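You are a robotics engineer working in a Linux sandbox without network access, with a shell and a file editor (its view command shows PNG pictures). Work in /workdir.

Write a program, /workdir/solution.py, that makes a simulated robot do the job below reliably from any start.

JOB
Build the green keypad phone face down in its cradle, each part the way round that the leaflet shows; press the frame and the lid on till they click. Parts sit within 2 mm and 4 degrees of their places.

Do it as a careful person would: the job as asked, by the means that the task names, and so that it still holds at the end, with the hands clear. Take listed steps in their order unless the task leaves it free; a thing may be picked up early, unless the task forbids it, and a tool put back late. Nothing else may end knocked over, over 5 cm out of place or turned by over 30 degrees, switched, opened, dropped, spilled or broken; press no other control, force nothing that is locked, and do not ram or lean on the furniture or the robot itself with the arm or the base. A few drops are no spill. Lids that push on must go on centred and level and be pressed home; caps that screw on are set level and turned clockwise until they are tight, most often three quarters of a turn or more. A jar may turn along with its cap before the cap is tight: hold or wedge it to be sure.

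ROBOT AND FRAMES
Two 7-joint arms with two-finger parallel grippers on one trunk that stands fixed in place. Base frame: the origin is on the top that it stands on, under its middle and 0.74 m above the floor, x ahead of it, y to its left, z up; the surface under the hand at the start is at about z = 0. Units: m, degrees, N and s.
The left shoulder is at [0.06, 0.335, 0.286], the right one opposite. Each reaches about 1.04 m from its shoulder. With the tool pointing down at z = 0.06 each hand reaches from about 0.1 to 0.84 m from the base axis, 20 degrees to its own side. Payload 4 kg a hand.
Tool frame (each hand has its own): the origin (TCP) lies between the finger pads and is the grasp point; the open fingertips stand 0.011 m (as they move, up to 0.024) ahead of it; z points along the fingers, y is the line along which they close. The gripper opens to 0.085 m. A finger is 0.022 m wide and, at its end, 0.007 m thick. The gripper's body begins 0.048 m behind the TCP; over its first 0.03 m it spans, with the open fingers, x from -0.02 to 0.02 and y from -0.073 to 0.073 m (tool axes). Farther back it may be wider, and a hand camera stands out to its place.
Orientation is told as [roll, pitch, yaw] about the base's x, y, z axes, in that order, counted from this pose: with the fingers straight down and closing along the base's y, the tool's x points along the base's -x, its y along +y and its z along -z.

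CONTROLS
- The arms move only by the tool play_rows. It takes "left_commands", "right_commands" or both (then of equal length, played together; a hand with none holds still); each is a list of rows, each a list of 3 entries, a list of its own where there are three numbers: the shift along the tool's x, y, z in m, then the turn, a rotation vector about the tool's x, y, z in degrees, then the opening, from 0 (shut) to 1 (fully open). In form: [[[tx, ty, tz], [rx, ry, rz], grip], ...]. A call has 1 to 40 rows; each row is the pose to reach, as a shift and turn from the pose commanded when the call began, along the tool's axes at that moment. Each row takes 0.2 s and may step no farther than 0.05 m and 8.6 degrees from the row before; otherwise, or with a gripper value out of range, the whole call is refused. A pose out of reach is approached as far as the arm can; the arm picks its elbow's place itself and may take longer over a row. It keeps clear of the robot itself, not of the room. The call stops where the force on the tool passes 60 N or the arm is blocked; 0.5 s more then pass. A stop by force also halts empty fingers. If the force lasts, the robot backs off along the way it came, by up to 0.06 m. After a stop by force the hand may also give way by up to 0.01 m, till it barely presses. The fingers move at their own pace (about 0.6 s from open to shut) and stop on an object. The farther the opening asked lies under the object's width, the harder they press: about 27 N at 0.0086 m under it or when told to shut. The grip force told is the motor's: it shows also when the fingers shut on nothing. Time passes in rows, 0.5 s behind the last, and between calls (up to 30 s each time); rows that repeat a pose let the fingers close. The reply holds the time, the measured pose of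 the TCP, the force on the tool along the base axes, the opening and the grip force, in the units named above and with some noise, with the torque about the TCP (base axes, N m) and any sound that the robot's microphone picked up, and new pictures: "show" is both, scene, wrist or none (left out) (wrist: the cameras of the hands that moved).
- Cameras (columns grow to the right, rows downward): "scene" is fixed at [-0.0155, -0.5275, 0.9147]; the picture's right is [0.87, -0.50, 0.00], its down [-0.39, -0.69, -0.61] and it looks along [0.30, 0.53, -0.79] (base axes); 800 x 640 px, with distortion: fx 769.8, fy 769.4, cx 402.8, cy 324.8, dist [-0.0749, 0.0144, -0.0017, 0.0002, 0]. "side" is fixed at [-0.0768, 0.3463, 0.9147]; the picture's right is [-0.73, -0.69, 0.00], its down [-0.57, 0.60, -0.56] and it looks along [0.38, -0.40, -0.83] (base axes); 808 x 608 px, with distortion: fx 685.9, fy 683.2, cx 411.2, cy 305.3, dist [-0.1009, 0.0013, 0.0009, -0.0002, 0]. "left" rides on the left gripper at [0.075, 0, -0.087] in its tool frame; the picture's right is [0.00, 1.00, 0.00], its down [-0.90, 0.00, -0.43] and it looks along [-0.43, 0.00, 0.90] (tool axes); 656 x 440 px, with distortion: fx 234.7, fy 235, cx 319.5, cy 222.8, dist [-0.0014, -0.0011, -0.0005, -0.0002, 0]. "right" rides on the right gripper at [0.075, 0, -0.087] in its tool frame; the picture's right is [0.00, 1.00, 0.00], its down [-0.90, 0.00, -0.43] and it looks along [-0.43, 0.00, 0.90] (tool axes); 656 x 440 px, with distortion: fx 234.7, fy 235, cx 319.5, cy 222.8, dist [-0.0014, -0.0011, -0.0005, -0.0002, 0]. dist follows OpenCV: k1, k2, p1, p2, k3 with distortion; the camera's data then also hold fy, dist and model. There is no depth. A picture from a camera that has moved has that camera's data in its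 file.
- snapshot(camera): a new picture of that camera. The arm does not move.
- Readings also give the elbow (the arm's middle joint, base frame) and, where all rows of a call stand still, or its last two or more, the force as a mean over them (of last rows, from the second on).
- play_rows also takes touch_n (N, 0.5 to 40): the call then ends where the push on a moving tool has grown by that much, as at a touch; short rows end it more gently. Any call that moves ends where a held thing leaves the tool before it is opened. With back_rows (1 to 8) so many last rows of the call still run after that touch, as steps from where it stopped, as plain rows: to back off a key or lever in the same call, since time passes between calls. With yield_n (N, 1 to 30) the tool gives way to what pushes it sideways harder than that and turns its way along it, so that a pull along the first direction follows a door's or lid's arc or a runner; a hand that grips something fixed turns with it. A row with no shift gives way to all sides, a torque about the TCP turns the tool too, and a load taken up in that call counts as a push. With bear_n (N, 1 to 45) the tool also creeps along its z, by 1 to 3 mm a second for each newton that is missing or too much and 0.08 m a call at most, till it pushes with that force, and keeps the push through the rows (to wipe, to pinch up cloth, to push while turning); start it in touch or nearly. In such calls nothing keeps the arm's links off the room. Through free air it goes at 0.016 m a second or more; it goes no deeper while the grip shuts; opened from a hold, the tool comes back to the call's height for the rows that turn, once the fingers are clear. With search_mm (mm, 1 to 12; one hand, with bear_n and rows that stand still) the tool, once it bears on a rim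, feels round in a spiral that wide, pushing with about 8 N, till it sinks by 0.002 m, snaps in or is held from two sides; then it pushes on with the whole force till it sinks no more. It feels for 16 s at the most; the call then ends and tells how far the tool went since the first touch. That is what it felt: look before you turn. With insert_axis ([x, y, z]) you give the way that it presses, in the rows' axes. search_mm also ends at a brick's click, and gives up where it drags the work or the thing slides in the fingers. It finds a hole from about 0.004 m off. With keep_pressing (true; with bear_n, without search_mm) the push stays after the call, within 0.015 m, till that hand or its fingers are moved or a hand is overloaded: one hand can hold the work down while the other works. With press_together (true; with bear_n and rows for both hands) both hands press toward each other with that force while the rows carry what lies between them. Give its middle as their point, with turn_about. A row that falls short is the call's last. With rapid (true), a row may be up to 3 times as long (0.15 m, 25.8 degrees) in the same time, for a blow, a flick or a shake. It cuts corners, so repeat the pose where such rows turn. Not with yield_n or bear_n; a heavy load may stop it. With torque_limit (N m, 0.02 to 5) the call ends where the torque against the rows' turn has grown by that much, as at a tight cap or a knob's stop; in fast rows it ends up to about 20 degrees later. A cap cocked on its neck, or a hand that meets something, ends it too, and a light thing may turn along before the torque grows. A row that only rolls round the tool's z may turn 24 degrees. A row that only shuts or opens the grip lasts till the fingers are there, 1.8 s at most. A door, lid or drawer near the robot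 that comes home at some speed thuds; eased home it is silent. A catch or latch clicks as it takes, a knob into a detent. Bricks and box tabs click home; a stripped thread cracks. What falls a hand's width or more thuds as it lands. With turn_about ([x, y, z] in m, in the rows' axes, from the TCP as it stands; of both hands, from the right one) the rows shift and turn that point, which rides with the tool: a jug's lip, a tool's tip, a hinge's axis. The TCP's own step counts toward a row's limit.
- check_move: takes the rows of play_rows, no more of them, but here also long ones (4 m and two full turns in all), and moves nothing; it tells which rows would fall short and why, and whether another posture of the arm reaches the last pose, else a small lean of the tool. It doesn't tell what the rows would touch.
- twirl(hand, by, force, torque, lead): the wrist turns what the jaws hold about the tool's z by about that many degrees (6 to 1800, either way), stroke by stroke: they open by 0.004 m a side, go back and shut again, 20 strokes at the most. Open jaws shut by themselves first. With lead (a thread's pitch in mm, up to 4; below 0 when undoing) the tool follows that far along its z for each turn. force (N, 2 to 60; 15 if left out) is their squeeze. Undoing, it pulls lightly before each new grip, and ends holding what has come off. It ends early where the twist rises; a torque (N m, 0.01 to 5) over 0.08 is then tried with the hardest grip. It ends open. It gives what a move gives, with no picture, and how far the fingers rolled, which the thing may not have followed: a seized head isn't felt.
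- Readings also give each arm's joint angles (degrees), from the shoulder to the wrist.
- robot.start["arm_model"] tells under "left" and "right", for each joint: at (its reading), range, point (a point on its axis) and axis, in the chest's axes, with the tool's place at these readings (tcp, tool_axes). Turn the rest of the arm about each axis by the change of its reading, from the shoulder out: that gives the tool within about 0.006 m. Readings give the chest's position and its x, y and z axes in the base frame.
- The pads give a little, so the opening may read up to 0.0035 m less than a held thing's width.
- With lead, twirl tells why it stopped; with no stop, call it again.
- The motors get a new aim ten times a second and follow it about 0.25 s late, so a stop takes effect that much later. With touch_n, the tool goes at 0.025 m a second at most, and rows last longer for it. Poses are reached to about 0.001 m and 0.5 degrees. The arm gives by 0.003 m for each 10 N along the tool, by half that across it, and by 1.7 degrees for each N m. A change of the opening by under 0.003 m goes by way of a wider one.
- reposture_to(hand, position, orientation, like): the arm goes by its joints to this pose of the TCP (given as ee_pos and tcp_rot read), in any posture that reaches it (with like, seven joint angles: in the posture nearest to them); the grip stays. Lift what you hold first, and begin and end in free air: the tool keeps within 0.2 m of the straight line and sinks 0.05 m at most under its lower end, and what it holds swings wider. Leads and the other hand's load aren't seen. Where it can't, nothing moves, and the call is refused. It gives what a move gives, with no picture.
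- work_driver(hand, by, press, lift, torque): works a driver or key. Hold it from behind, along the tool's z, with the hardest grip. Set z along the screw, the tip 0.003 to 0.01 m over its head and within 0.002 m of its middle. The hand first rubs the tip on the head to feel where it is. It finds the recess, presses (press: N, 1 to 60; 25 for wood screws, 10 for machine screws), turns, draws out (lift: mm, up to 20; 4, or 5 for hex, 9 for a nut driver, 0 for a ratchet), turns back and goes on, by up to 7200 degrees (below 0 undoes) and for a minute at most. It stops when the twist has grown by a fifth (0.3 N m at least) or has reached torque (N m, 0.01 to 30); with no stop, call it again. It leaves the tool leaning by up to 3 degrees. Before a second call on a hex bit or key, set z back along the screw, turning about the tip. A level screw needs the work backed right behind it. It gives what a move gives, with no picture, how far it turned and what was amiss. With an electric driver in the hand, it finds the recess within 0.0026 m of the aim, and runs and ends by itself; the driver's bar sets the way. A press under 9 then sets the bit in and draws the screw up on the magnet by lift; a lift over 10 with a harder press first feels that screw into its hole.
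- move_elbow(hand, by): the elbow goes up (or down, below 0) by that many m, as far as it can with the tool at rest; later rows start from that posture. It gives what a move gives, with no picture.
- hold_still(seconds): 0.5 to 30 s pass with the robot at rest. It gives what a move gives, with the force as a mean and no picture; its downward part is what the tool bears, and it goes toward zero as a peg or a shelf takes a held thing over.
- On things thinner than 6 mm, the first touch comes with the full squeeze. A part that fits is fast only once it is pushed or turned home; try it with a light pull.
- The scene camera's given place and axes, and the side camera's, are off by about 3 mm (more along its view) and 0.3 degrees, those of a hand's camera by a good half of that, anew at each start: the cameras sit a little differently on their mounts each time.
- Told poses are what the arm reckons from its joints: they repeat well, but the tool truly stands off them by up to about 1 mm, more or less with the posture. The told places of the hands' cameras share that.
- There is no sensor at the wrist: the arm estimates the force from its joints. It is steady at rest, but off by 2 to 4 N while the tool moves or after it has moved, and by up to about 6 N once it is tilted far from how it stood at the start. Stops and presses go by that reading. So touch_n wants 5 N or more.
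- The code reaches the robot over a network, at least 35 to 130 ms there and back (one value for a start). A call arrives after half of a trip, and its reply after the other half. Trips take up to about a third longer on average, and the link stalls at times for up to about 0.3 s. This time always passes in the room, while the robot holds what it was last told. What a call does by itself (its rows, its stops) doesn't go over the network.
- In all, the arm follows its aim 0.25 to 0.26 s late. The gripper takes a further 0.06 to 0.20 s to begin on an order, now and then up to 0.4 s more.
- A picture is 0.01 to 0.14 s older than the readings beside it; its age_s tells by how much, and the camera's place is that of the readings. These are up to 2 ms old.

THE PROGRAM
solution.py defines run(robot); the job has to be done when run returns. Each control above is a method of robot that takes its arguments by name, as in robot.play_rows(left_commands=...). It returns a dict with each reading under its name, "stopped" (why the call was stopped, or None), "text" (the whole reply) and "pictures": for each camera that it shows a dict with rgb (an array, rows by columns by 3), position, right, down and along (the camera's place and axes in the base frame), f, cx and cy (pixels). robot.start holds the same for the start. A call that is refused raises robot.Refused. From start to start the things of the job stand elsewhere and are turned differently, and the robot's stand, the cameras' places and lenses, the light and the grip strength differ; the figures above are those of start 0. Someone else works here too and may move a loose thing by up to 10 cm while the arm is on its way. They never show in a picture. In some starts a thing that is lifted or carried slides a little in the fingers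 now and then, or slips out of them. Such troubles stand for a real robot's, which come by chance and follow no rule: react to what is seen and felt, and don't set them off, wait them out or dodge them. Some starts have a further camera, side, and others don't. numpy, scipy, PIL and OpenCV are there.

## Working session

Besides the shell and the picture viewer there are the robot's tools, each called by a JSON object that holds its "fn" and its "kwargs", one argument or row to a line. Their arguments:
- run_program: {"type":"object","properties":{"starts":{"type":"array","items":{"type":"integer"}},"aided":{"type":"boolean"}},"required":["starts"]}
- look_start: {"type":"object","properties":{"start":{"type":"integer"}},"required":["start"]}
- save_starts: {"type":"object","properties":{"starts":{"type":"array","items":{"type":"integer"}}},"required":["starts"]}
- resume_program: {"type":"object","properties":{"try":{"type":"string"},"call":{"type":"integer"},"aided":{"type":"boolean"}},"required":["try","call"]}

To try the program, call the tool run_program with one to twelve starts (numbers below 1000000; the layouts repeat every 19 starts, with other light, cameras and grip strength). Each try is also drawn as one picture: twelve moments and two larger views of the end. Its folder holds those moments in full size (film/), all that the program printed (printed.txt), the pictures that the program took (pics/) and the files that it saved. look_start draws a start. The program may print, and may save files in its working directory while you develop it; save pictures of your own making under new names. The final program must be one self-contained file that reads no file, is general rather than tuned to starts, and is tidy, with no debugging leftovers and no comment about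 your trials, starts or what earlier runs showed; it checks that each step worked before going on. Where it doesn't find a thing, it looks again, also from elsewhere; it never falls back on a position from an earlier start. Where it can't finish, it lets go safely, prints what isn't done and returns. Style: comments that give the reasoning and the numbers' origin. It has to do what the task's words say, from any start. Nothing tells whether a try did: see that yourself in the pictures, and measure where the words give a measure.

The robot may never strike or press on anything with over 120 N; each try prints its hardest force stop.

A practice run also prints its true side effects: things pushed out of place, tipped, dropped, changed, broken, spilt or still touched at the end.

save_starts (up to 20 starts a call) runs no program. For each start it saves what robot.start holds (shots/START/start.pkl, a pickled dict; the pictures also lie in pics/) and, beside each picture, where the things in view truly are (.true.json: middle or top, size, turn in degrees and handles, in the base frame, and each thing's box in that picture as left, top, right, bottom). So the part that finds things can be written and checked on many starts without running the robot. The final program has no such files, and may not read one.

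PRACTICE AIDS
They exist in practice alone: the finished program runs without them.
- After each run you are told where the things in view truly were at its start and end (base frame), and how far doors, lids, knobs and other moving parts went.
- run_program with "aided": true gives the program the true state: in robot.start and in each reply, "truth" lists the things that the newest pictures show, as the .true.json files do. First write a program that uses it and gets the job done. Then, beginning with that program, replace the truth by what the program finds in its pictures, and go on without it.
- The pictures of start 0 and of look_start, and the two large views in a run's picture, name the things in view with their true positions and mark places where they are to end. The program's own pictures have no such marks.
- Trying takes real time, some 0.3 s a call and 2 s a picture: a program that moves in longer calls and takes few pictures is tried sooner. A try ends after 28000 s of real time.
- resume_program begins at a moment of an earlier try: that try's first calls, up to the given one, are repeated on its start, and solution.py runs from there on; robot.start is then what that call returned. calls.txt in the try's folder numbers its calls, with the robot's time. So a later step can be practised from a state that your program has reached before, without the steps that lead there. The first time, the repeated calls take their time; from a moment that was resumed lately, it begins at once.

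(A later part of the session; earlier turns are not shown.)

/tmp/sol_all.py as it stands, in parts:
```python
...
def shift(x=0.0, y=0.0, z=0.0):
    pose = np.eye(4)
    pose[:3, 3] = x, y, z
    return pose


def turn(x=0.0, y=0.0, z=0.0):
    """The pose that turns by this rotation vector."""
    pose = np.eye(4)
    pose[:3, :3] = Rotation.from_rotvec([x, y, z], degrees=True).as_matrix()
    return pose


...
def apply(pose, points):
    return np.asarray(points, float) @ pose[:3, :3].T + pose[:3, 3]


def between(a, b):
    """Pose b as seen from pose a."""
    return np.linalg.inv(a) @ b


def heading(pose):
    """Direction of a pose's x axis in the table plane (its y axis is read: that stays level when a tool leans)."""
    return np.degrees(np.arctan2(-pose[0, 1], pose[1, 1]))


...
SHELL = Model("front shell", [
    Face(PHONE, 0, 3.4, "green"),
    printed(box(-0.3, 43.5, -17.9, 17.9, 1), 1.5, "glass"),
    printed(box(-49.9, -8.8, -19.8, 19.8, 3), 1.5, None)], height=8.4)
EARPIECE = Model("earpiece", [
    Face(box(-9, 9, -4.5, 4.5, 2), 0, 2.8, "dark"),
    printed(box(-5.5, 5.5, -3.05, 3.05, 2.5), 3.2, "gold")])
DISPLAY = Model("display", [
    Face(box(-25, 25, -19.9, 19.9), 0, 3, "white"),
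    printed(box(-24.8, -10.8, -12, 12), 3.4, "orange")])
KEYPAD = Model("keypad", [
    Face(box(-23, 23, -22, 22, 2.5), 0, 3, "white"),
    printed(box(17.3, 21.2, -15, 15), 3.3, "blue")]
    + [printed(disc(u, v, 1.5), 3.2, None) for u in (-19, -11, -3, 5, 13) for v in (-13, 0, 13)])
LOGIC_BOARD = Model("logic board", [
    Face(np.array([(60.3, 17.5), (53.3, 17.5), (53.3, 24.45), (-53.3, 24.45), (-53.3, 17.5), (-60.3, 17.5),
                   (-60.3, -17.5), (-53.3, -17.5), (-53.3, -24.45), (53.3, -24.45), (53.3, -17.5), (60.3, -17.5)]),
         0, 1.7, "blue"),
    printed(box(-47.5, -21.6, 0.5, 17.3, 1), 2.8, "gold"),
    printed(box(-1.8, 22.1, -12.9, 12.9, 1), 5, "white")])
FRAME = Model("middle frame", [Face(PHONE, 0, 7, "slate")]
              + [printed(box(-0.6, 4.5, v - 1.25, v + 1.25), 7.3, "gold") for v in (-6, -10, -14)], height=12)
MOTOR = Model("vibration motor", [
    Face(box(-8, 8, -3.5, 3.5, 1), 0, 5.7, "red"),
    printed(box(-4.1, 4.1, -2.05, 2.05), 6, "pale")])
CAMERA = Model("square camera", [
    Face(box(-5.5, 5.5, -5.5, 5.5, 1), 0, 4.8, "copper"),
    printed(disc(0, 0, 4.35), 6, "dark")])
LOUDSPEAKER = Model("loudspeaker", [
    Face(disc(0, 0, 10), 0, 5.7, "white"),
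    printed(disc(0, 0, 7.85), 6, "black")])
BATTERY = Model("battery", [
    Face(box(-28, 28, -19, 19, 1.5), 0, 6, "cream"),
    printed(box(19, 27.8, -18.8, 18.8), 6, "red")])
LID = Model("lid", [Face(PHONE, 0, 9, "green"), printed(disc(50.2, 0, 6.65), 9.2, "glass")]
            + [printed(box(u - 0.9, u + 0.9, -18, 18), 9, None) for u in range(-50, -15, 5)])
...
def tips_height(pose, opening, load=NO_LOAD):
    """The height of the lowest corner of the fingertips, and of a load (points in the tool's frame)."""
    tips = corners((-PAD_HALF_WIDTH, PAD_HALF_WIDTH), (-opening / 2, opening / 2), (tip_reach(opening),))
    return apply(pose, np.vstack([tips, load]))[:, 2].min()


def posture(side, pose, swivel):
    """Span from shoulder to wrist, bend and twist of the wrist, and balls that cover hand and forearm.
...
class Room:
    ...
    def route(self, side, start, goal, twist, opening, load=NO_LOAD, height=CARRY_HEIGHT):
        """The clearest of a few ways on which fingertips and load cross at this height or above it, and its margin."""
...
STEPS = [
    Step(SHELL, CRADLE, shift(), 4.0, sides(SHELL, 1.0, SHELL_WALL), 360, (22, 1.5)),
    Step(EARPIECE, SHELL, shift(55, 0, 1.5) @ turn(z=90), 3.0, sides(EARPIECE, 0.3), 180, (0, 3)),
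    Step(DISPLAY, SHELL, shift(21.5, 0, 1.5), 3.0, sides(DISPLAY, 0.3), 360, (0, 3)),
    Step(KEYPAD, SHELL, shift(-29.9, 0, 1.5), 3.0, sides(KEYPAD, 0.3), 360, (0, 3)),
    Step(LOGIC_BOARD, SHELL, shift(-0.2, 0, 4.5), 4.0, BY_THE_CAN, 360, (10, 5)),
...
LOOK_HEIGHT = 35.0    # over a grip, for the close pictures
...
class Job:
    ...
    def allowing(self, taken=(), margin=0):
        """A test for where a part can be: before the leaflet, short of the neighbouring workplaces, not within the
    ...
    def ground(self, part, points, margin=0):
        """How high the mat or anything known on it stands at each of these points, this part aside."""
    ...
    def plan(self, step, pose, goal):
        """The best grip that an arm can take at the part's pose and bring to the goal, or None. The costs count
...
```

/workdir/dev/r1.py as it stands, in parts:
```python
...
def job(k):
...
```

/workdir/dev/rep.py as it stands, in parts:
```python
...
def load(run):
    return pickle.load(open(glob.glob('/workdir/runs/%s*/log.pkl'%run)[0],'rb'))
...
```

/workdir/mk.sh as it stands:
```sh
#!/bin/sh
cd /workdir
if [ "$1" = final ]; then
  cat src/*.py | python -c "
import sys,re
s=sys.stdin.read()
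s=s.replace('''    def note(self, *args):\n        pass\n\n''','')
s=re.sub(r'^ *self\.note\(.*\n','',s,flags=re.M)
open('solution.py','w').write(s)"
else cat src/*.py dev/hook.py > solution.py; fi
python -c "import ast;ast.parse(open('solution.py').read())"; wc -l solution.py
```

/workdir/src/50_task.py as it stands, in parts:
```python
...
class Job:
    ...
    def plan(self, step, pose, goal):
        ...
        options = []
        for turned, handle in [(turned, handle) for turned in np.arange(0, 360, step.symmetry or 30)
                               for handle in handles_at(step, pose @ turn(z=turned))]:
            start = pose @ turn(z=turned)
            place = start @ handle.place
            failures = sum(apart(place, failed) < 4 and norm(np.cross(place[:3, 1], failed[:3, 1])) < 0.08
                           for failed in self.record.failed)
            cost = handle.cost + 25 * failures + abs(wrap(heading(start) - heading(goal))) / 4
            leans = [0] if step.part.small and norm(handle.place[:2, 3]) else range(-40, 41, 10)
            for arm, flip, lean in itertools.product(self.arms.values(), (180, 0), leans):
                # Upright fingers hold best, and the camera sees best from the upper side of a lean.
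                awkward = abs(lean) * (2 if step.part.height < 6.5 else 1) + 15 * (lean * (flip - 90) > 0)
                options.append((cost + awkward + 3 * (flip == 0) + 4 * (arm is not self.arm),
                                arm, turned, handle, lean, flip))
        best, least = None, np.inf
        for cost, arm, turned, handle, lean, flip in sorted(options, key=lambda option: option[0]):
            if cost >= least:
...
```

```bash
cd /workdir/dev; python - <<'E'
from r1 import *
for k in range(19):
    j,T=job(k)
    f=lambda n:('%4d %4d %4d'%(T[n]['centre'][0]*1000,T[n]['centre'][1]*1000,T[n]['yaw'])) if n in T else '?'
    print(k,j.cradle[:2,3],'| fr',f('middle frame'),'| lid',f('battery lid'),'| front',f('front parts board'),'| rear',f('rear parts board'),'| leaf',f('keypad phone leaflet'))
E
```

```text
0 [350.0 -20.0] | fr  179   -1  -51 | lid  428 -349 -139 | front  303  187  -83 | rear  362 -208  -93 | leaf  611   26  -90
1 [350.0 80.0] | fr  413  -21   82 | lid  115 -149   45 | front  273  300  -86 | rear  362 -114  -86 | leaf  614   46  -88
2 [350.0 80.0] | fr  173   51  -94 | lid  294 -302  164 | front  303  276  -69 | rear  328 -135  -71 | leaf  618  204  -91
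3 [350.0 80.0] | fr  407  -60  -64 | lid  355 -217   56 | front  295  244  -80 | rear  325 -116  -94 | leaf  617   96  -87
4 [300.0 -70.0] | fr  378 -213  -81 | lid   54 -152  167 | front  232  115  -66 | rear  300 -255  -90 | leaf  572 -108  -90
5 [350.0 -20.0] | fr  339 -149 -175 | lid  192 -332  -91 | front  271  194  -75 | rear  323 -186  -93 | leaf  613 -115  -88
6 [350.0 80.0] | fr  207 -293  -83 | lid  387 -177   17 | front  264  245 -103 | rear  325  -67  -97 | leaf  597  148  -82
7 [350.0 30.0] | fr  168   10  -68 | lid  328 -344   49 | front  330  223 -114 | rear  288 -202  -76 | leaf  596  -39  -88
8 [350.0 30.0] | fr  125   76  -12 | lid  439 -154 -149 | front  357  233  -82 | rear  342 -121  -69 | leaf  624   81  -90
9 [350.0 -70.0] | fr  356 -249  -89 | lid  349 -386 -178 | front  350  142  -94 | rear  312 -297  -89 | leaf  598  -68  -89
10 [300.0 80.0] | fr  192   88    1 | lid  321 -270  131 | front  279  300  -98 | rear  289 -121  -99 | leaf  561   29  -87
11 [350.0 80.0] | fr  426  -73  -81 | lid   89 -181   -2 | front  266  256  -70 | rear  350 -105  -90 | leaf  616   91  -91
12 [350.0 -120.0] | fr  123 -454  -40 | lid  284 -457 -154 | front  233   77  -77 | rear  266 -316  -97 | leaf  550 -222  -99
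13 [350.0 30.0] | fr  292 -365   99 | lid  464 -109   -6 | front  332  226  -88 | rear  343 -125 -101 | leaf  621    7  -90
14 [350.0 80.0] | fr  183 -239   51 | lid  387 -149   34 | front  262  222  -75 | rear  339 -124 -126 | leaf  612   46  -91
15 [350.0 -120.0] | fr  168 -447   58 | lid  219 -137   -1 | front  311   98  -86 | rear  344 -341 -105 | leaf  598 -125  -90
16 [300.0 30.0] | fr  366 -148  -71 | lid  336 -345  -64 | front  302  205 -103 | rear  299 -196 -100 | leaf  563   72  -92
17 [350.0 80.0] | fr  289  -62  -21 | lid  278 -295   97 | front  253  257  -97 | rear  261  -74 -102 | leaf  594  160  -84
18 [300.0 -70.0] | fr   91 -125 -174 | lid  372 -312  132 | front  207  131 -115 | rear  315 -221  -98 | leaf  567  -53  -91
```

```bash
cd /workdir/dev; cat > mc.py <<'E'
from r1 import *
j0,T0=job(3)
def P(t): return shift(t['centre'][0]*1000,t['centre'][1]*1000)@turn(z=t['yaw'])
FR=[SHELL,KEYPAD,DISPLAY,LOGIC_BOARD]; RE=[EARPIECE,LOUDSPEAKER,CAMERA,MOTOR,BATTERY]
rel={m:between(P(T0['front parts board' if m in FR else 'rear parts board']),j0.lying[m]) for m in FR+RE}
def sample_job(seed):
    g=np.random.default_rng(seed); j,_=job(3)
    cx=g.choice([300,350,350]); cy=g.choice([-120,-70,-20,30,80]); j.cradle=shift(cx,cy,12)
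    a=np.radians(g.normal(0,4)); j.room.leaflet_foot=(cx+165+g.normal(0,12)+np.tan(a)*cy,-np.tan(a))
    F=shift(cx-50+g.uniform(-65,55),cy+g.uniform(150,225))@turn(z=-88+g.normal(0,15)); R=shift(cx-22+g.uniform(-65,40),cy-g.uniform(150,230))@turn(z=-93+g.normal(0,13))
    j.lying={m:(F if m in FR else R)@rel[m] for m in rel}
    for m in (FRAME,LID):
        while True:
            p=shift(g.uniform(50,470),cy+g.uniform(-390,30))@turn(z=g.uniform(0,360)); rim=apply(p,m.rim)
            if np.hypot(p[0,3],p[1,3])<140 or np.hypot(rim[:,0]-60,rim[:,1]+335).min()<50 or not j.allowing()(rim+(15,0,0)).all() or j.ground(m,rim,12).max()>0: continue
            break
        j.lying[m]=p
    return j
if __name__=='__main__':
  for seed in range(int(sys.argv[1]),int(sys.argv[2])):
    j=sample_job(seed); out=[]
    for st in STEPS:
        pose=j.lying[st.part]; goal=j.cradle@(shift(z=4.5) if st.base is FRAME else np.eye(4))@st.seat
        g=j.plan(st,pose,goal)
        if g is None: out.append('NONE %s %s %d'%(st.part.name,pose[:2,3],heading(pose))); continue
        tool=pose@turn(z=g.turned)@g.hold; over=shift(z=LOOK_HEIGHT)@tool
        sd=g.arm.side; m=j.room.route(sd,g.arm.aim,over,0,85)[1]
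        ld=apply(np.linalg.inv(g.hold),st.part.rim); w=g.handle.width; st0=shift(z=38-tips_height(tool,w,ld))@tool
        rt,m2=j.room.route(sd,st0,shift(z=20)@goal@g.hold,posture(sd,st0,20)[2],w,ld)
        lean=np.degrees(np.arccos(min(1,-tool[2,2])))
        if min(m,m2)<0 or lean>25: out.append('%s %s %d %s/%d h%d (%d,%d)'%(st.part.name,pose[:2,3],heading(pose),sd[0],lean,g.handle.cost,m,m2))
        del j.lying[st.part]; j.arm=g.arm
    print(seed,j.cradle[:2,3],' | '.join(out),flush=True)
E
(python mc.py 0 100 > /tmp/mc_a.txt &  python mc.py 100 200 > /tmp/mc_b.txt; wait); cat /tmp/mc_a.txt /tmp/mc_b.txt | grep -v '\] *$'
```

```text
11 [300.0 -120.0] NONE earpiece [121.6 -296.0] -83 | NONE vibration motor [129.0 -351.6] 6
20 [350.0 -70.0] middle frame [176.8 -429.2] 18 r/29 h0 (23,27) | vibration motor [161.6 -329.4] -15 r/39 h0 (20,42)
21 [300.0 30.0] keypad [124.9 287.1] -9 r/30 h6 (6,21)
22 [350.0 -70.0] lid [128.7 -432.0] -175 r/30 h8 (10,15)
30 [300.0 -70.0] vibration motor [146.8 -286.4] -1 l/30 h0 (11,40)
33 [350.0 -20.0] lid [155.5 -306.0] -70 r/39 h24 (12,38)
35 [300.0 -70.0] middle frame [68.3 -447.9] -150 r/39 h0 (12,20) | vibration motor [152.2 -333.4] -10 r/39 h0 (11,33)
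37 [300.0 30.0] middle frame [152.8 -305.7] -105 r/29 h24 (16,-5)
47 [300.0 30.0] keypad [126.6 312.4] -10 r/29 h6 (6,13)
54 [300.0 -70.0] middle frame [120.7 -436.6] 38 l/39 h24 (12,7)
61 [350.0 -70.0] lid [58.3 -450.6] -22 r/39 h0 (12,1)
63 [350.0 -20.0] earpiece [205.0 -219.0] -77 l/0 h0 (-4,29)
65 [300.0 -120.0] NONE vibration motor [114.8 -294.7] -19
71 [350.0 -70.0] middle frame [167.5 -393.0] 123 r/29 h0 (18,24)
79 [300.0 80.0] NONE keypad [107.5 280.2] 2
85 [350.0 -120.0] vibration motor [176.1 -355.4] -15 r/29 h0 (12,33)
94 [300.0 -70.0] vibration motor [164.3 -333.0] -9 r/29 h0 (19,35)
100 [350.0 80.0] keypad [149.5 322.5] 18 l/39 h6 (18,17)
103 [350.0 -70.0] middle frame [80.0 -450.8] 3 r/39 h8 (11,-3)
111 [350.0 -120.0] middle frame [133.0 -367.9] -102 r/39 h24 (7,-6)
116 [300.0 -120.0] earpiece [146.3 -294.5] -103 r/39 h15 (6,25) | vibration motor [134.3 -349.3] -13 r/39 h0 (8,26) | square camera [177.2 -359.4] -13 r/29 h0 (13,32)
129 [350.0 -70.0] middle frame [170.5 -378.5] -12 r/29 h0 (12,7)
138 [350.0 -20.0] lid [136.0 -284.4] -65 l/29 h24 (6,27)
142 [300.0 -120.0] earpiece [140.5 -316.9] -76 l/30 h15 (9,17)
149 [300.0 -120.0] earpiece [166.4 -369.5] -80 r/29 h15 (6,17) | vibration motor [176.4 -424.7] 9 r/29 h0 (24,29)
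155 [300.0 -70.0] earpiece [137.3 -310.0] -80 l/30 h15 (6,15) | vibration motor [147.6 -365.1] 9 r/39 h0 (9,22)
157 [300.0 -70.0] NONE earpiece [119.8 -304.9] -76 | NONE vibration motor [133.9 -359.2] 13
160 [300.0 -20.0] earpiece [151.4 -187.3] -82 l/0 h0 (-1,21)
168 [350.0 -70.0] middle frame [83.1 -444.2] -17 r/39 h0 (13,-1)
169 [350.0 -20.0] middle frame [90.3 -259.3] -39 l/29 h24 (0,14)
180 [300.0 -20.0] vibration motor [130.0 -266.3] -21 l/29 h15 (11,12)
182 [350.0 -120.0] lid [61.3 -476.4] -174 r/39 h8 (22,21)
185 [300.0 -70.0] NONE earpiece [118.0 -266.1] -79 | vibration motor [128.9 -321.2] 10 r/39 h0 (1,24)
186 [300.0 -20.0] lid [170.8 -379.6] 85 r/29 h24 (20,22)
190 [300.0 -20.0] middle frame [176.3 -363.2] 172 r/29 h0 (13,-2)
195 [300.0 -120.0] vibration motor [177.4 -368.2] -4 r/29 h0 (16,33) | lid [78.5 -454.8] -101 r/29 h0 (18,-2)
199 [350.0 30.0] lid [161.7 -281.0] -60 l/29 h24 (10,28)
```

```bash
cd /workdir; sed -i 's/else range(-40, 41, 10)/else range(-40, 41, 5)/' src/50_task.py; ./mk.sh; cd dev; time python r1.py
```

```text
1658 solution.py
0 [350.0 -20.0] l l l r r r l l l l r
1 [350.0 80.0] l l r r/4h6 r r r r r r l
2 [350.0 80.0] l l r r r r l l l l l
3 [350.0 80.0] l l r r r r l l l l l
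4 [300.0 -70.0] r l l r r r lh3 l l l l
5 [350.0 -20.0] l l l r r r l l l l lh16
6 [350.0 80.0] l l r rh6 r l l l l l l
7 [350.0 30.0] l l r r r r l l l l r
8 [350.0 30.0] l l l r r r l l l l l
9 [350.0 -70.0] l l l l l l lh3(7,32) l/4h15 l l r
10 [300.0 80.0] l l r r r r/9h24 l l l l l
11 [350.0 80.0] r r r r r r r r r r l
12 [350.0 -120.0] l l/15h15(1,15) l r r r/24h16(5,5) r/34 l/4h15 l l r
13 [350.0 30.0] l l r r r r/4 l l l l l
14 [350.0 80.0] r r r r r l l l l l l
15 [350.0 -120.0] l l l l l r/20 l/4h15 r/9 l l l
16 [300.0 30.0] l l r r r r l l l l r
17 [350.0 80.0] r r r r/10h6 r r l l l l l
18 [300.0 -70.0] l l r r r l l l l l r
real	0m27.681s
user	0m26.939s
sys	0m0.133s
```

{"fn": "run_program", "kwargs": {
  "starts": [107,202,203,204,205,207],
  "aided": true
}}

```text
start 107: the program ran to its end; ended at 717 s after 564 calls; force stops 0; side effects: none; picture: runs/027_start107/film.png
truly, at the start (base frame, m): front shell middle [0.267, 0.133, 0.019], turned -77.0 degrees; rubber keypad middle [0.145, 0.105, 0.017], turned -77.0 degrees; small display middle [0.165, 0.014, 0.017], turned -77.0 degrees; earpiece middle [0.166, -0.309, 0.017], turned -97.0 degrees; logic board middle [0.287, 0.041, 0.017], turned -77.0 degrees; round loudspeaker middle [0.211, -0.314, 0.018], turned -97.0 degrees; square camera middle [0.205, -0.37, 0.018], turned -97.0 degrees; vibration motor middle [0.16, -0.365, 0.018], turned -97.0 degrees; slim battery middle [0.193, -0.25, 0.018], turned -97.0 degrees; middle frame middle [0.123, -0.454, 0.01], turned -40.0 degrees; battery lid middle [0.284, -0.457, 0.009], turned -154.0 degrees; keypad phone leaflet middle [0.55, -0.222, 0.133], turned -99.0 degrees; rear parts board middle [0.266,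 -0.316, 0.008], turned -97.0 degrees; front parts board middle [0.233, 0.077, 0.008], turned -77.0 degrees; white phone screen middle [0.34, -0.815, 0.016], turned -90.0 degrees
truly, at the end (base frame, m): front shell middle [0.35, -0.12, 0.016], turned -90.0 degrees; rubber keypad middle [0.32, -0.12, 0.015], turned -90.0 degrees; small display middle [0.372, -0.12, 0.015], turned -90.0 degrees; earpiece middle [0.405, -0.119, 0.015], turned -90.0 degrees; logic board middle [0.35, -0.12, 0.019], turned -90.0 degrees; round loudspeaker middle [0.376, -0.112, 0.026], turned -97.0 degrees; square camera middle [0.4, -0.12, 0.027], turned -90.0 degrees; vibration motor middle [0.376, -0.135, 0.026], turned -90.0 degrees; slim battery middle [0.328, -0.12, 0.027], turned -90.0 degrees; middle frame middle [0.35, -0.12, 0.022], turned -90.0 degrees; battery lid middle [0.35, -0.12, 0.028], turned -90.0 degrees; rear parts board middle [0.266, -0.316, 0.008], turned -97.0 degrees; front parts board middle [0.233, 0.077, 0.008], turned -77.0 degrees; camera rest middle [0.3, 0.64, 0.008], turned -90.0 degrees; keypad phone leaflet middle [0.554, -0.227, 0.133], turned -98.0 degrees; orange phone cover middle [0.35, 0.5, 0.031], turned -90.0 degrees
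Trying again: the square camera has left the fingers.
The phone is built; the frame and the lid have clicked.
calls 564 t 716.7

start 202: the program ran to its end; ended at 721 s after 546 calls; force stops 0; side effects: none; picture: runs/027_start202/film.png
truly, at the start (base frame, m): front shell middle [0.267, 0.133, 0.019], turned -77.0 degrees; rubber keypad middle [0.145, 0.105, 0.017], turned -77.0 degrees; small display middle [0.165, 0.014, 0.017], turned -77.0 degrees; earpiece middle [0.166, -0.309, 0.017], turned -97.0 degrees; logic board middle [0.287, 0.041, 0.017], turned -77.0 degrees; round loudspeaker middle [0.211, -0.314, 0.018], turned -97.0 degrees; square camera middle [0.205, -0.37, 0.018], turned -97.0 degrees; vibration motor middle [0.16, -0.365, 0.018], turned -97.0 degrees; slim battery middle [0.193, -0.25, 0.018], turned -97.0 degrees; middle frame middle [0.123, -0.454, 0.01], turned -40.0 degrees; battery lid middle [0.284, -0.457, 0.009], turned -154.0 degrees; keypad phone leaflet middle [0.55, -0.222, 0.133], turned -99.0 degrees; front parts board middle [0.233, 0.077, 0.008], turned -77.0 degrees; rear parts board middle [0.266, -0.316, 0.008], turned -97.0 degrees; white phone screen middle [0.34, -0.815, 0.016], turned -90.0 degrees
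truly, at the end (base frame, m): front shell middle [0.35, -0.12, 0.016], turned -90.0 degrees; rubber keypad middle [0.32, -0.121, 0.015], turned -90.0 degrees; small display middle [0.372, -0.121, 0.015], turned -90.0 degrees; earpiece middle [0.405, -0.12, 0.015], turned -89.0 degrees; logic board middle [0.35, -0.121, 0.019], turned -90.0 degrees; round loudspeaker middle [0.376, -0.112, 0.026], turned -96.0 degrees; square camera middle [0.4, -0.121, 0.027], turned -89.0 degrees; vibration motor middle [0.376, -0.136, 0.026], turned -91.0 degrees; slim battery middle [0.328, -0.121, 0.027], turned -90.0 degrees; middle frame middle [0.35, -0.12, 0.022], turned -90.0 degrees; battery lid middle [0.35, -0.12, 0.028], turned -90.0 degrees; rear parts board middle [0.266, -0.316, 0.008], turned -97.0 degrees; front parts board middle [0.233, 0.077, 0.008], turned -77.0 degrees; keypad phone leaflet middle [0.553, -0.226, 0.133], turned -99.0 degrees
Trying again: the part has slipped out of the fingers.
The phone is built; the frame and the lid have clicked.
calls 546 t 720.5

start 203: the program ran to its end; ended at 612 s after 492 calls; force stops 0; side effects: none; picture: runs/027_start203/film.png
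truly, at the start (base frame, m): front shell middle [0.375, 0.274, 0.019], turned -88.0 degrees; rubber keypad middle [0.25, 0.27, 0.017], turned -88.0 degrees; small display middle [0.254, 0.176, 0.017], turned -88.0 degrees; earpiece middle [0.244, -0.11, 0.017], turned -101.0 degrees; logic board middle [0.379, 0.18, 0.017], turned -88.0 degrees; round loudspeaker middle [0.288, -0.119, 0.018], turned -101.0 degrees; square camera middle [0.277, -0.174, 0.018], turned -101.0 degrees; vibration motor middle [0.233, -0.165, 0.018], turned -101.0 degrees; slim battery middle [0.276, -0.053, 0.018], turned -101.0 degrees; middle frame middle [0.292, -0.365, 0.006], turned 99.0 degrees; battery lid middle [0.464, -0.109, 0.01], turned -6.0 degrees; keypad phone leaflet middle [0.621, 0.007, 0.133], turned -90.0 degrees; rear parts board middle [0.343, -0.125, 0.008], turned -101.0 degrees; front parts board middle [0.332, 0.226, 0.008], turned -88.0 degrees
truly, at the end (base frame, m): front shell middle [0.35, 0.03, 0.016], turned -90.0 degrees; rubber keypad middle [0.321, 0.03, 0.015], turned -90.0 degrees; small display middle [0.372, 0.03, 0.015], turned -90.0 degrees; earpiece middle [0.405, 0.029, 0.015], turned -91.0 degrees; logic board middle [0.351, 0.029, 0.019], turned -90.0 degrees; round loudspeaker middle [0.377, 0.037, 0.026], turned -102.0 degrees; square camera middle [0.401, 0.029, 0.027], turned -91.0 degrees; vibration motor middle [0.377, 0.014, 0.026], turned -91.0 degrees; slim battery middle [0.329, 0.029, 0.027], turned -91.0 degrees; middle frame middle [0.35, 0.03, 0.022], turned -91.0 degrees; battery lid middle [0.35, 0.03, 0.028], turned -91.0 degrees; black rubber pad middle [0.14, -0.665, 0.018], turned -90.0 degrees; pink phone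 body middle [0.24, -0.665, 0.019], turned -90.0 degrees; rear parts board middle [0.343, -0.125, 0.008], turned -101.0 degrees; phone parts board middle [0.24, -0.665, 0.008], turned -90.0 degrees; front parts board middle [0.332, 0.226, 0.008], turned -88.0 degrees
The phone is built; the frame and the lid have clicked.
calls 492 t 612.4

start 204: the program ran to its end; ended at 593 s after 485 calls; force stops 0; side effects: none; picture: runs/027_start204/film.png
truly, at the start (base frame, m): front shell middle [0.293, 0.279, 0.019], turned -75.0 degrees; rubber keypad middle [0.172, 0.246, 0.017], turned -75.0 degrees; small display middle [0.197, 0.156, 0.017], turned -75.0 degrees; earpiece middle [0.256, -0.069, 0.017], turned -126.0 degrees; logic board middle [0.317, 0.188, 0.017], turned -75.0 degrees; round loudspeaker middle [0.292, -0.095, 0.018], turned -126.0 degrees; square camera middle [0.26, -0.141, 0.018], turned -126.0 degrees; vibration motor middle [0.223, -0.115, 0.018], turned -126.0 degrees; slim battery middle [0.308, -0.03, 0.018], turned -126.0 degrees; middle frame middle [0.183, -0.239, 0.006], turned 51.0 degrees; battery lid middle [0.387, -0.149, 0.012], turned 34.0 degrees; rear parts board middle [0.339, -0.124, 0.008], turned -126.0 degrees; keypad phone leaflet middle [0.612, 0.046, 0.133], turned -91.0 degrees; red scrap tray middle [0.31, 0.545, 0.011], turned -90.0 degrees; camera leaflet middle [0.609, 0.7, 0.133], turned -90.0 degrees; front parts board middle [0.262, 0.222, 0.008], turned -75.0 degrees
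truly, at the end (base frame, m): front shell middle [0.35, 0.08, 0.016], turned -90.0 degrees; rubber keypad middle [0.321, 0.079, 0.015], turned -90.0 degrees; small display middle [0.372, 0.079, 0.015], turned -90.0 degrees; earpiece middle [0.405, 0.08, 0.015], turned -91.0 degrees; logic board middle [0.35, 0.08, 0.019], turned -90.0 degrees; round loudspeaker middle [0.376, 0.088, 0.026], turned -126.0 degrees; square camera middle [0.4, 0.079, 0.027], turned -90.0 degrees; vibration motor middle [0.377, 0.065, 0.026], turned -90.0 degrees; slim battery middle [0.328, 0.079, 0.027], turned -90.0 degrees; middle frame middle [0.35, 0.08, 0.022], turned -90.0 degrees; battery lid middle [0.35, 0.08, 0.028], turned -90.0 degrees; front parts board middle [0.262, 0.222, 0.008], turned -75.0 degrees; black rubber pad middle [0.14, -0.615, 0.018], turned -90.0 degrees; pink phone body middle [0.24, -0.615, 0.019], turned -90.0 degrees; phone parts board middle [0.24, -0.615, 0.008], turned -90.0 degrees; rear parts board middle [0.339, -0.124, 0.008], turned -126.0 degrees
The phone is built; the frame and the lid have clicked.
calls 485 t 592.6

start 205: the program ran to its end; ended at 663 s after 507 calls; force stops 0; side effects: none; picture: runs/027_start205/film.png
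truly, at the start (base frame, m): front shell middle [0.353, 0.148, 0.019], turned -86.0 degrees; rubber keypad middle [0.228, 0.14, 0.017], turned -86.0 degrees; small display middle [0.234, 0.046, 0.017], turned -86.0 degrees; earpiece middle [0.246, -0.319, 0.017], turned -105.0 degrees; logic board middle [0.359, 0.054, 0.017], turned -86.0 degrees; round loudspeaker middle [0.29, -0.331, 0.018], turned -105.0 degrees; square camera middle [0.275, -0.385, 0.018], turned -105.0 degrees; vibration motor middle [0.232, -0.373, 0.018], turned -105.0 degrees; slim battery middle [0.281, -0.264, 0.018], turned -105.0 degrees; middle frame middle [0.168, -0.447, 0.006], turned 58.0 degrees; battery lid middle [0.219, -0.137, 0.004], turned -1.0 degrees; keypad phone leaflet middle [0.598, -0.125, 0.133], turned -90.0 degrees; rear parts board middle [0.344, -0.341, 0.008], turned -105.0 degrees; front parts board middle [0.311, 0.098, 0.008], turned -86.0 degrees
truly, at the end (base frame, m): front shell middle [0.35, -0.12, 0.016], turned -90.0 degrees; rubber keypad middle [0.321, -0.12, 0.015], turned -90.0 degrees; small display middle [0.372, -0.12, 0.015], turned -90.0 degrees; earpiece middle [0.405, -0.121, 0.015], turned -90.0 degrees; logic board middle [0.351, -0.12, 0.019], turned -90.0 degrees; round loudspeaker middle [0.376, -0.112, 0.026], turned -105.0 degrees; square camera middle [0.401, -0.121, 0.027], turned -91.0 degrees; vibration motor middle [0.376, -0.136, 0.026], turned -90.0 degrees; slim battery middle [0.329, -0.121, 0.027], turned -90.0 degrees; middle frame middle [0.35, -0.12, 0.022], turned -90.0 degrees; battery lid middle [0.35, -0.12, 0.028], turned -90.0 degrees; keypad phone leaflet middle [0.598, -0.125, 0.133], turned -90.0 degrees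; black rubber pad middle [0.14, -0.815, 0.018], turned -90.0 degrees; pink phone body middle [0.24, -0.815, 0.019], turned -90.0 degrees; phone parts board middle [0.24, -0.815, 0.008], turned -90.0 degrees; rear parts board middle [0.344, -0.341, 0.008], turned -105.0 degrees
The phone is built; the frame and the lid have clicked.
calls 507 t 662.8

start 207: the program ran to its end; ended at 673 s after 549 calls; force stops 0; side effects: none; picture: runs/027_start207/film.png
truly, at the start (base frame, m): front shell middle [0.303, 0.298, 0.019], turned -97.0 degrees; rubber keypad middle [0.179, 0.313, 0.017], turned -97.0 degrees; small display middle [0.168, 0.22, 0.017], turned -97.0 degrees; earpiece middle [0.162, -0.056, 0.017], turned -102.0 degrees; logic board middle [0.292, 0.205, 0.017], turned -97.0 degrees; round loudspeaker middle [0.206, -0.066, 0.018], turned -102.0 degrees; square camera middle [0.194, -0.121, 0.018], turned -102.0 degrees; vibration motor middle [0.15, -0.111, 0.018], turned -102.0 degrees; slim battery middle [0.195, 0.0, 0.018], turned -102.0 degrees; middle frame middle [0.289, -0.062, 0.014], turned -21.0 degrees; battery lid middle [0.278, -0.295, 0.004], turned 97.0 degrees; keypad phone leaflet middle [0.594, 0.16, 0.133], turned -84.0 degrees; front parts board middle [0.253, 0.257, 0.008], turned -97.0 degrees; rear parts board middle [0.261, -0.074, 0.008], turned -102.0 degrees; red scrap tray middle [0.31, 0.545, 0.011], turned -90.0 degrees
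truly, at the end (base frame, m): front shell middle [0.35, 0.08, 0.016], turned -90.0 degrees; small display middle [0.372, 0.08, 0.015], turned -90.0 degrees; earpiece middle [0.405, 0.079, 0.015], turned -90.0 degrees; logic board middle [0.351, 0.08, 0.019], turned -90.0 degrees; round loudspeaker middle [0.376, 0.088, 0.026], turned -101.0 degrees; square camera middle [0.4, 0.08, 0.027], turned -89.0 degrees; vibration motor middle [0.376, 0.065, 0.026], turned -90.0 degrees; slim battery middle [0.328, 0.079, 0.027], turned -90.0 degrees; middle frame middle [0.35, 0.08, 0.022], turned -89.0 degrees; battery lid middle [0.35, 0.08, 0.028], turned -89.0 degrees; rear parts board middle [0.261, -0.074, 0.008], turned -102.0 degrees; black rubber pad middle [0.14, -0.615, 0.018], turned -90.0 degrees; pink phone body middle [0.24, -0.615, 0.019], turned -90.0 degrees; front parts board middle [0.253, 0.257, 0.008], turned -97.0 degrees; phone parts board middle [0.24, -0.615, 0.008], turned -90.0 degrees; press base middle [0.315, -0.82, 0.035], turned -90.0 degrees
Trying again: the part has slipped out of the fingers.
The phone is built; the frame and the lid have clicked.
calls 549 t 673.3
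```

```bash
cd /workdir/dev; python - <<'E'
from rep import *
for r in ('027_start107','027_start202'):
    L,V=load(r); last=None
    for e in L:
        if e['kind']=='note':
            t=e['truth'].get('keypad phone leaflet')
            if t and (t['centre'],t['yaw'])!=last: last=(t['centre'],t['yaw']); print(r,e['n'],e['tag'],e['part'],last,t['call'] if 'call' in t else '', t['size'])
for r in ('027_start107','027_start202','027_start207'):
    L,V=load(r)
    for e in L:
        if e['kind']=='note' and e['tag']=='trouble': print(r,e['n'],e['part'])
E
python rep.py 027_start107 camera | cut -c1-200;
```

```text
027_start107 22 survey front shell ([0.55, -0.222, 0.133], -99.0) 12 [0.42, 0.193, 0.265]
027_start107 321 measure square camera ([0.554, -0.227, 0.133], -98.0) 312 [0.42, 0.193, 0.265]
027_start202 22 survey front shell ([0.55, -0.222, 0.133], -99.0) 12 [0.42, 0.193, 0.265]
027_start202 336 measure square camera ([0.553, -0.226, 0.133], -99.0) 336 [0.42, 0.193, 0.265]
027_start107 339 square camera
027_start202 357 square camera
027_start207 45 front shell
== 027_start107
22 l survey  camera 0.11 0.00 [1.2 0.7 0.0 0.0 0.0 -8.0] z 15-21 t0
321 l measure camera 0.07 0.90 [-0.3 -0.2 1.0 0.0 -0.0 0.7] z 15-21 t0
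326 l last    camera 0.00 0.98 [-0.3 -0.6 1.1 0.1 -0.0 0.6] z 15-21 t0
328 l ground  camera -7.72 0.00 [-0.3 -0.6 1.1 0.1 -0.0 0.6] z 15-21 t0
335 l closed  camera 10.80 6.80 [-0.3 -0.1 0.3 0.2 -0.1 -0.4] z 15-22 t1
338 l held    camera 0.00 0.00 [0.7 -10.1 20.7 0.0 0.3 4.3] z 15-21 t0 in tool [6.7 -0.8 33.8]
339 l trouble camera 0.00 0.00 [282.6 -142.6 51.3 16.6 -174.1 0.9] z 15-21 t0
367 r survey  camera 0.00 0.00 [1.4 0.9 0.0 0.0 0.0 -4.0] z 15-21 t0
379 l measure camera 0.08 0.85 [0.7 -0.1 0.4 0.0 -0.0 -0.6] z 15-21 t0
382 l last    camera 0.00 0.91 [0.5 0.0 0.5 0.1 -0.0 -0.5] z 15-21 t0
384 l ground  camera -7.52 0.00 [0.5 0.0 0.5 0.1 -0.0 -0.5] z 15-21 t0
387 l closed  camera 10.80 11.80 [0.5 0.3 -0.1 0.2 -0.0 -0.4] z 15-22 t2
390 l held    camera 0.00 0.47 [0.5 1.3 -1.1 0.2 0.1 -0.3] z 39-46 t2 in tool [-2.7 -0.8 28.1]
394 l held    camera 0.00 0.00 [-4.4 -10.2 -1.2 -0.0 -0.2 -0.2] z 37-44 t2 in tool [7.9 4.6 29.1]
396 l held    camera 0.00 0.58 [-0.3 0.1 -0.6 0.0 -0.1 -0.2] z 30-37 t2 in tool [-2.4 0.3 28.0]
401 l over    camera 0.00 0.00 [-0.3 0.2 -0.6 0.0 -0.1 -0.2] z 27-34 t2 seat [0.2 -0.4 2.4 -0.2 -0.1 -0.1]
402 l down    camera -0.86 -0.00 [-0.4 0.9 -0.9 0.0 -0.1 -0.2] z 24-31 t1 seat [0.1 0.2 -0.9 -0.2 -0.1 -0.1]
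408 l seated  camera 0.00 0.86 [0.5 -0.8 0.6 0.3 -0.1 0.1] z 23-30 t0 seat [0.1 -0.7 -0.4 0.1 -0.0 0.1]
411 l touch   camera -0.49 -0.42 [-0.2 -0.5 30.7 -0.3 -179.8 -0.6] z 23-30 t0
416 l seated  camera 0.00 0.92 [0.2 0.0 0.6 0.3 -0.1 -0.1] z 23-30 t0 seat [-0.1 -0.1 -0.3 0.1 -0.0 0.1]
```

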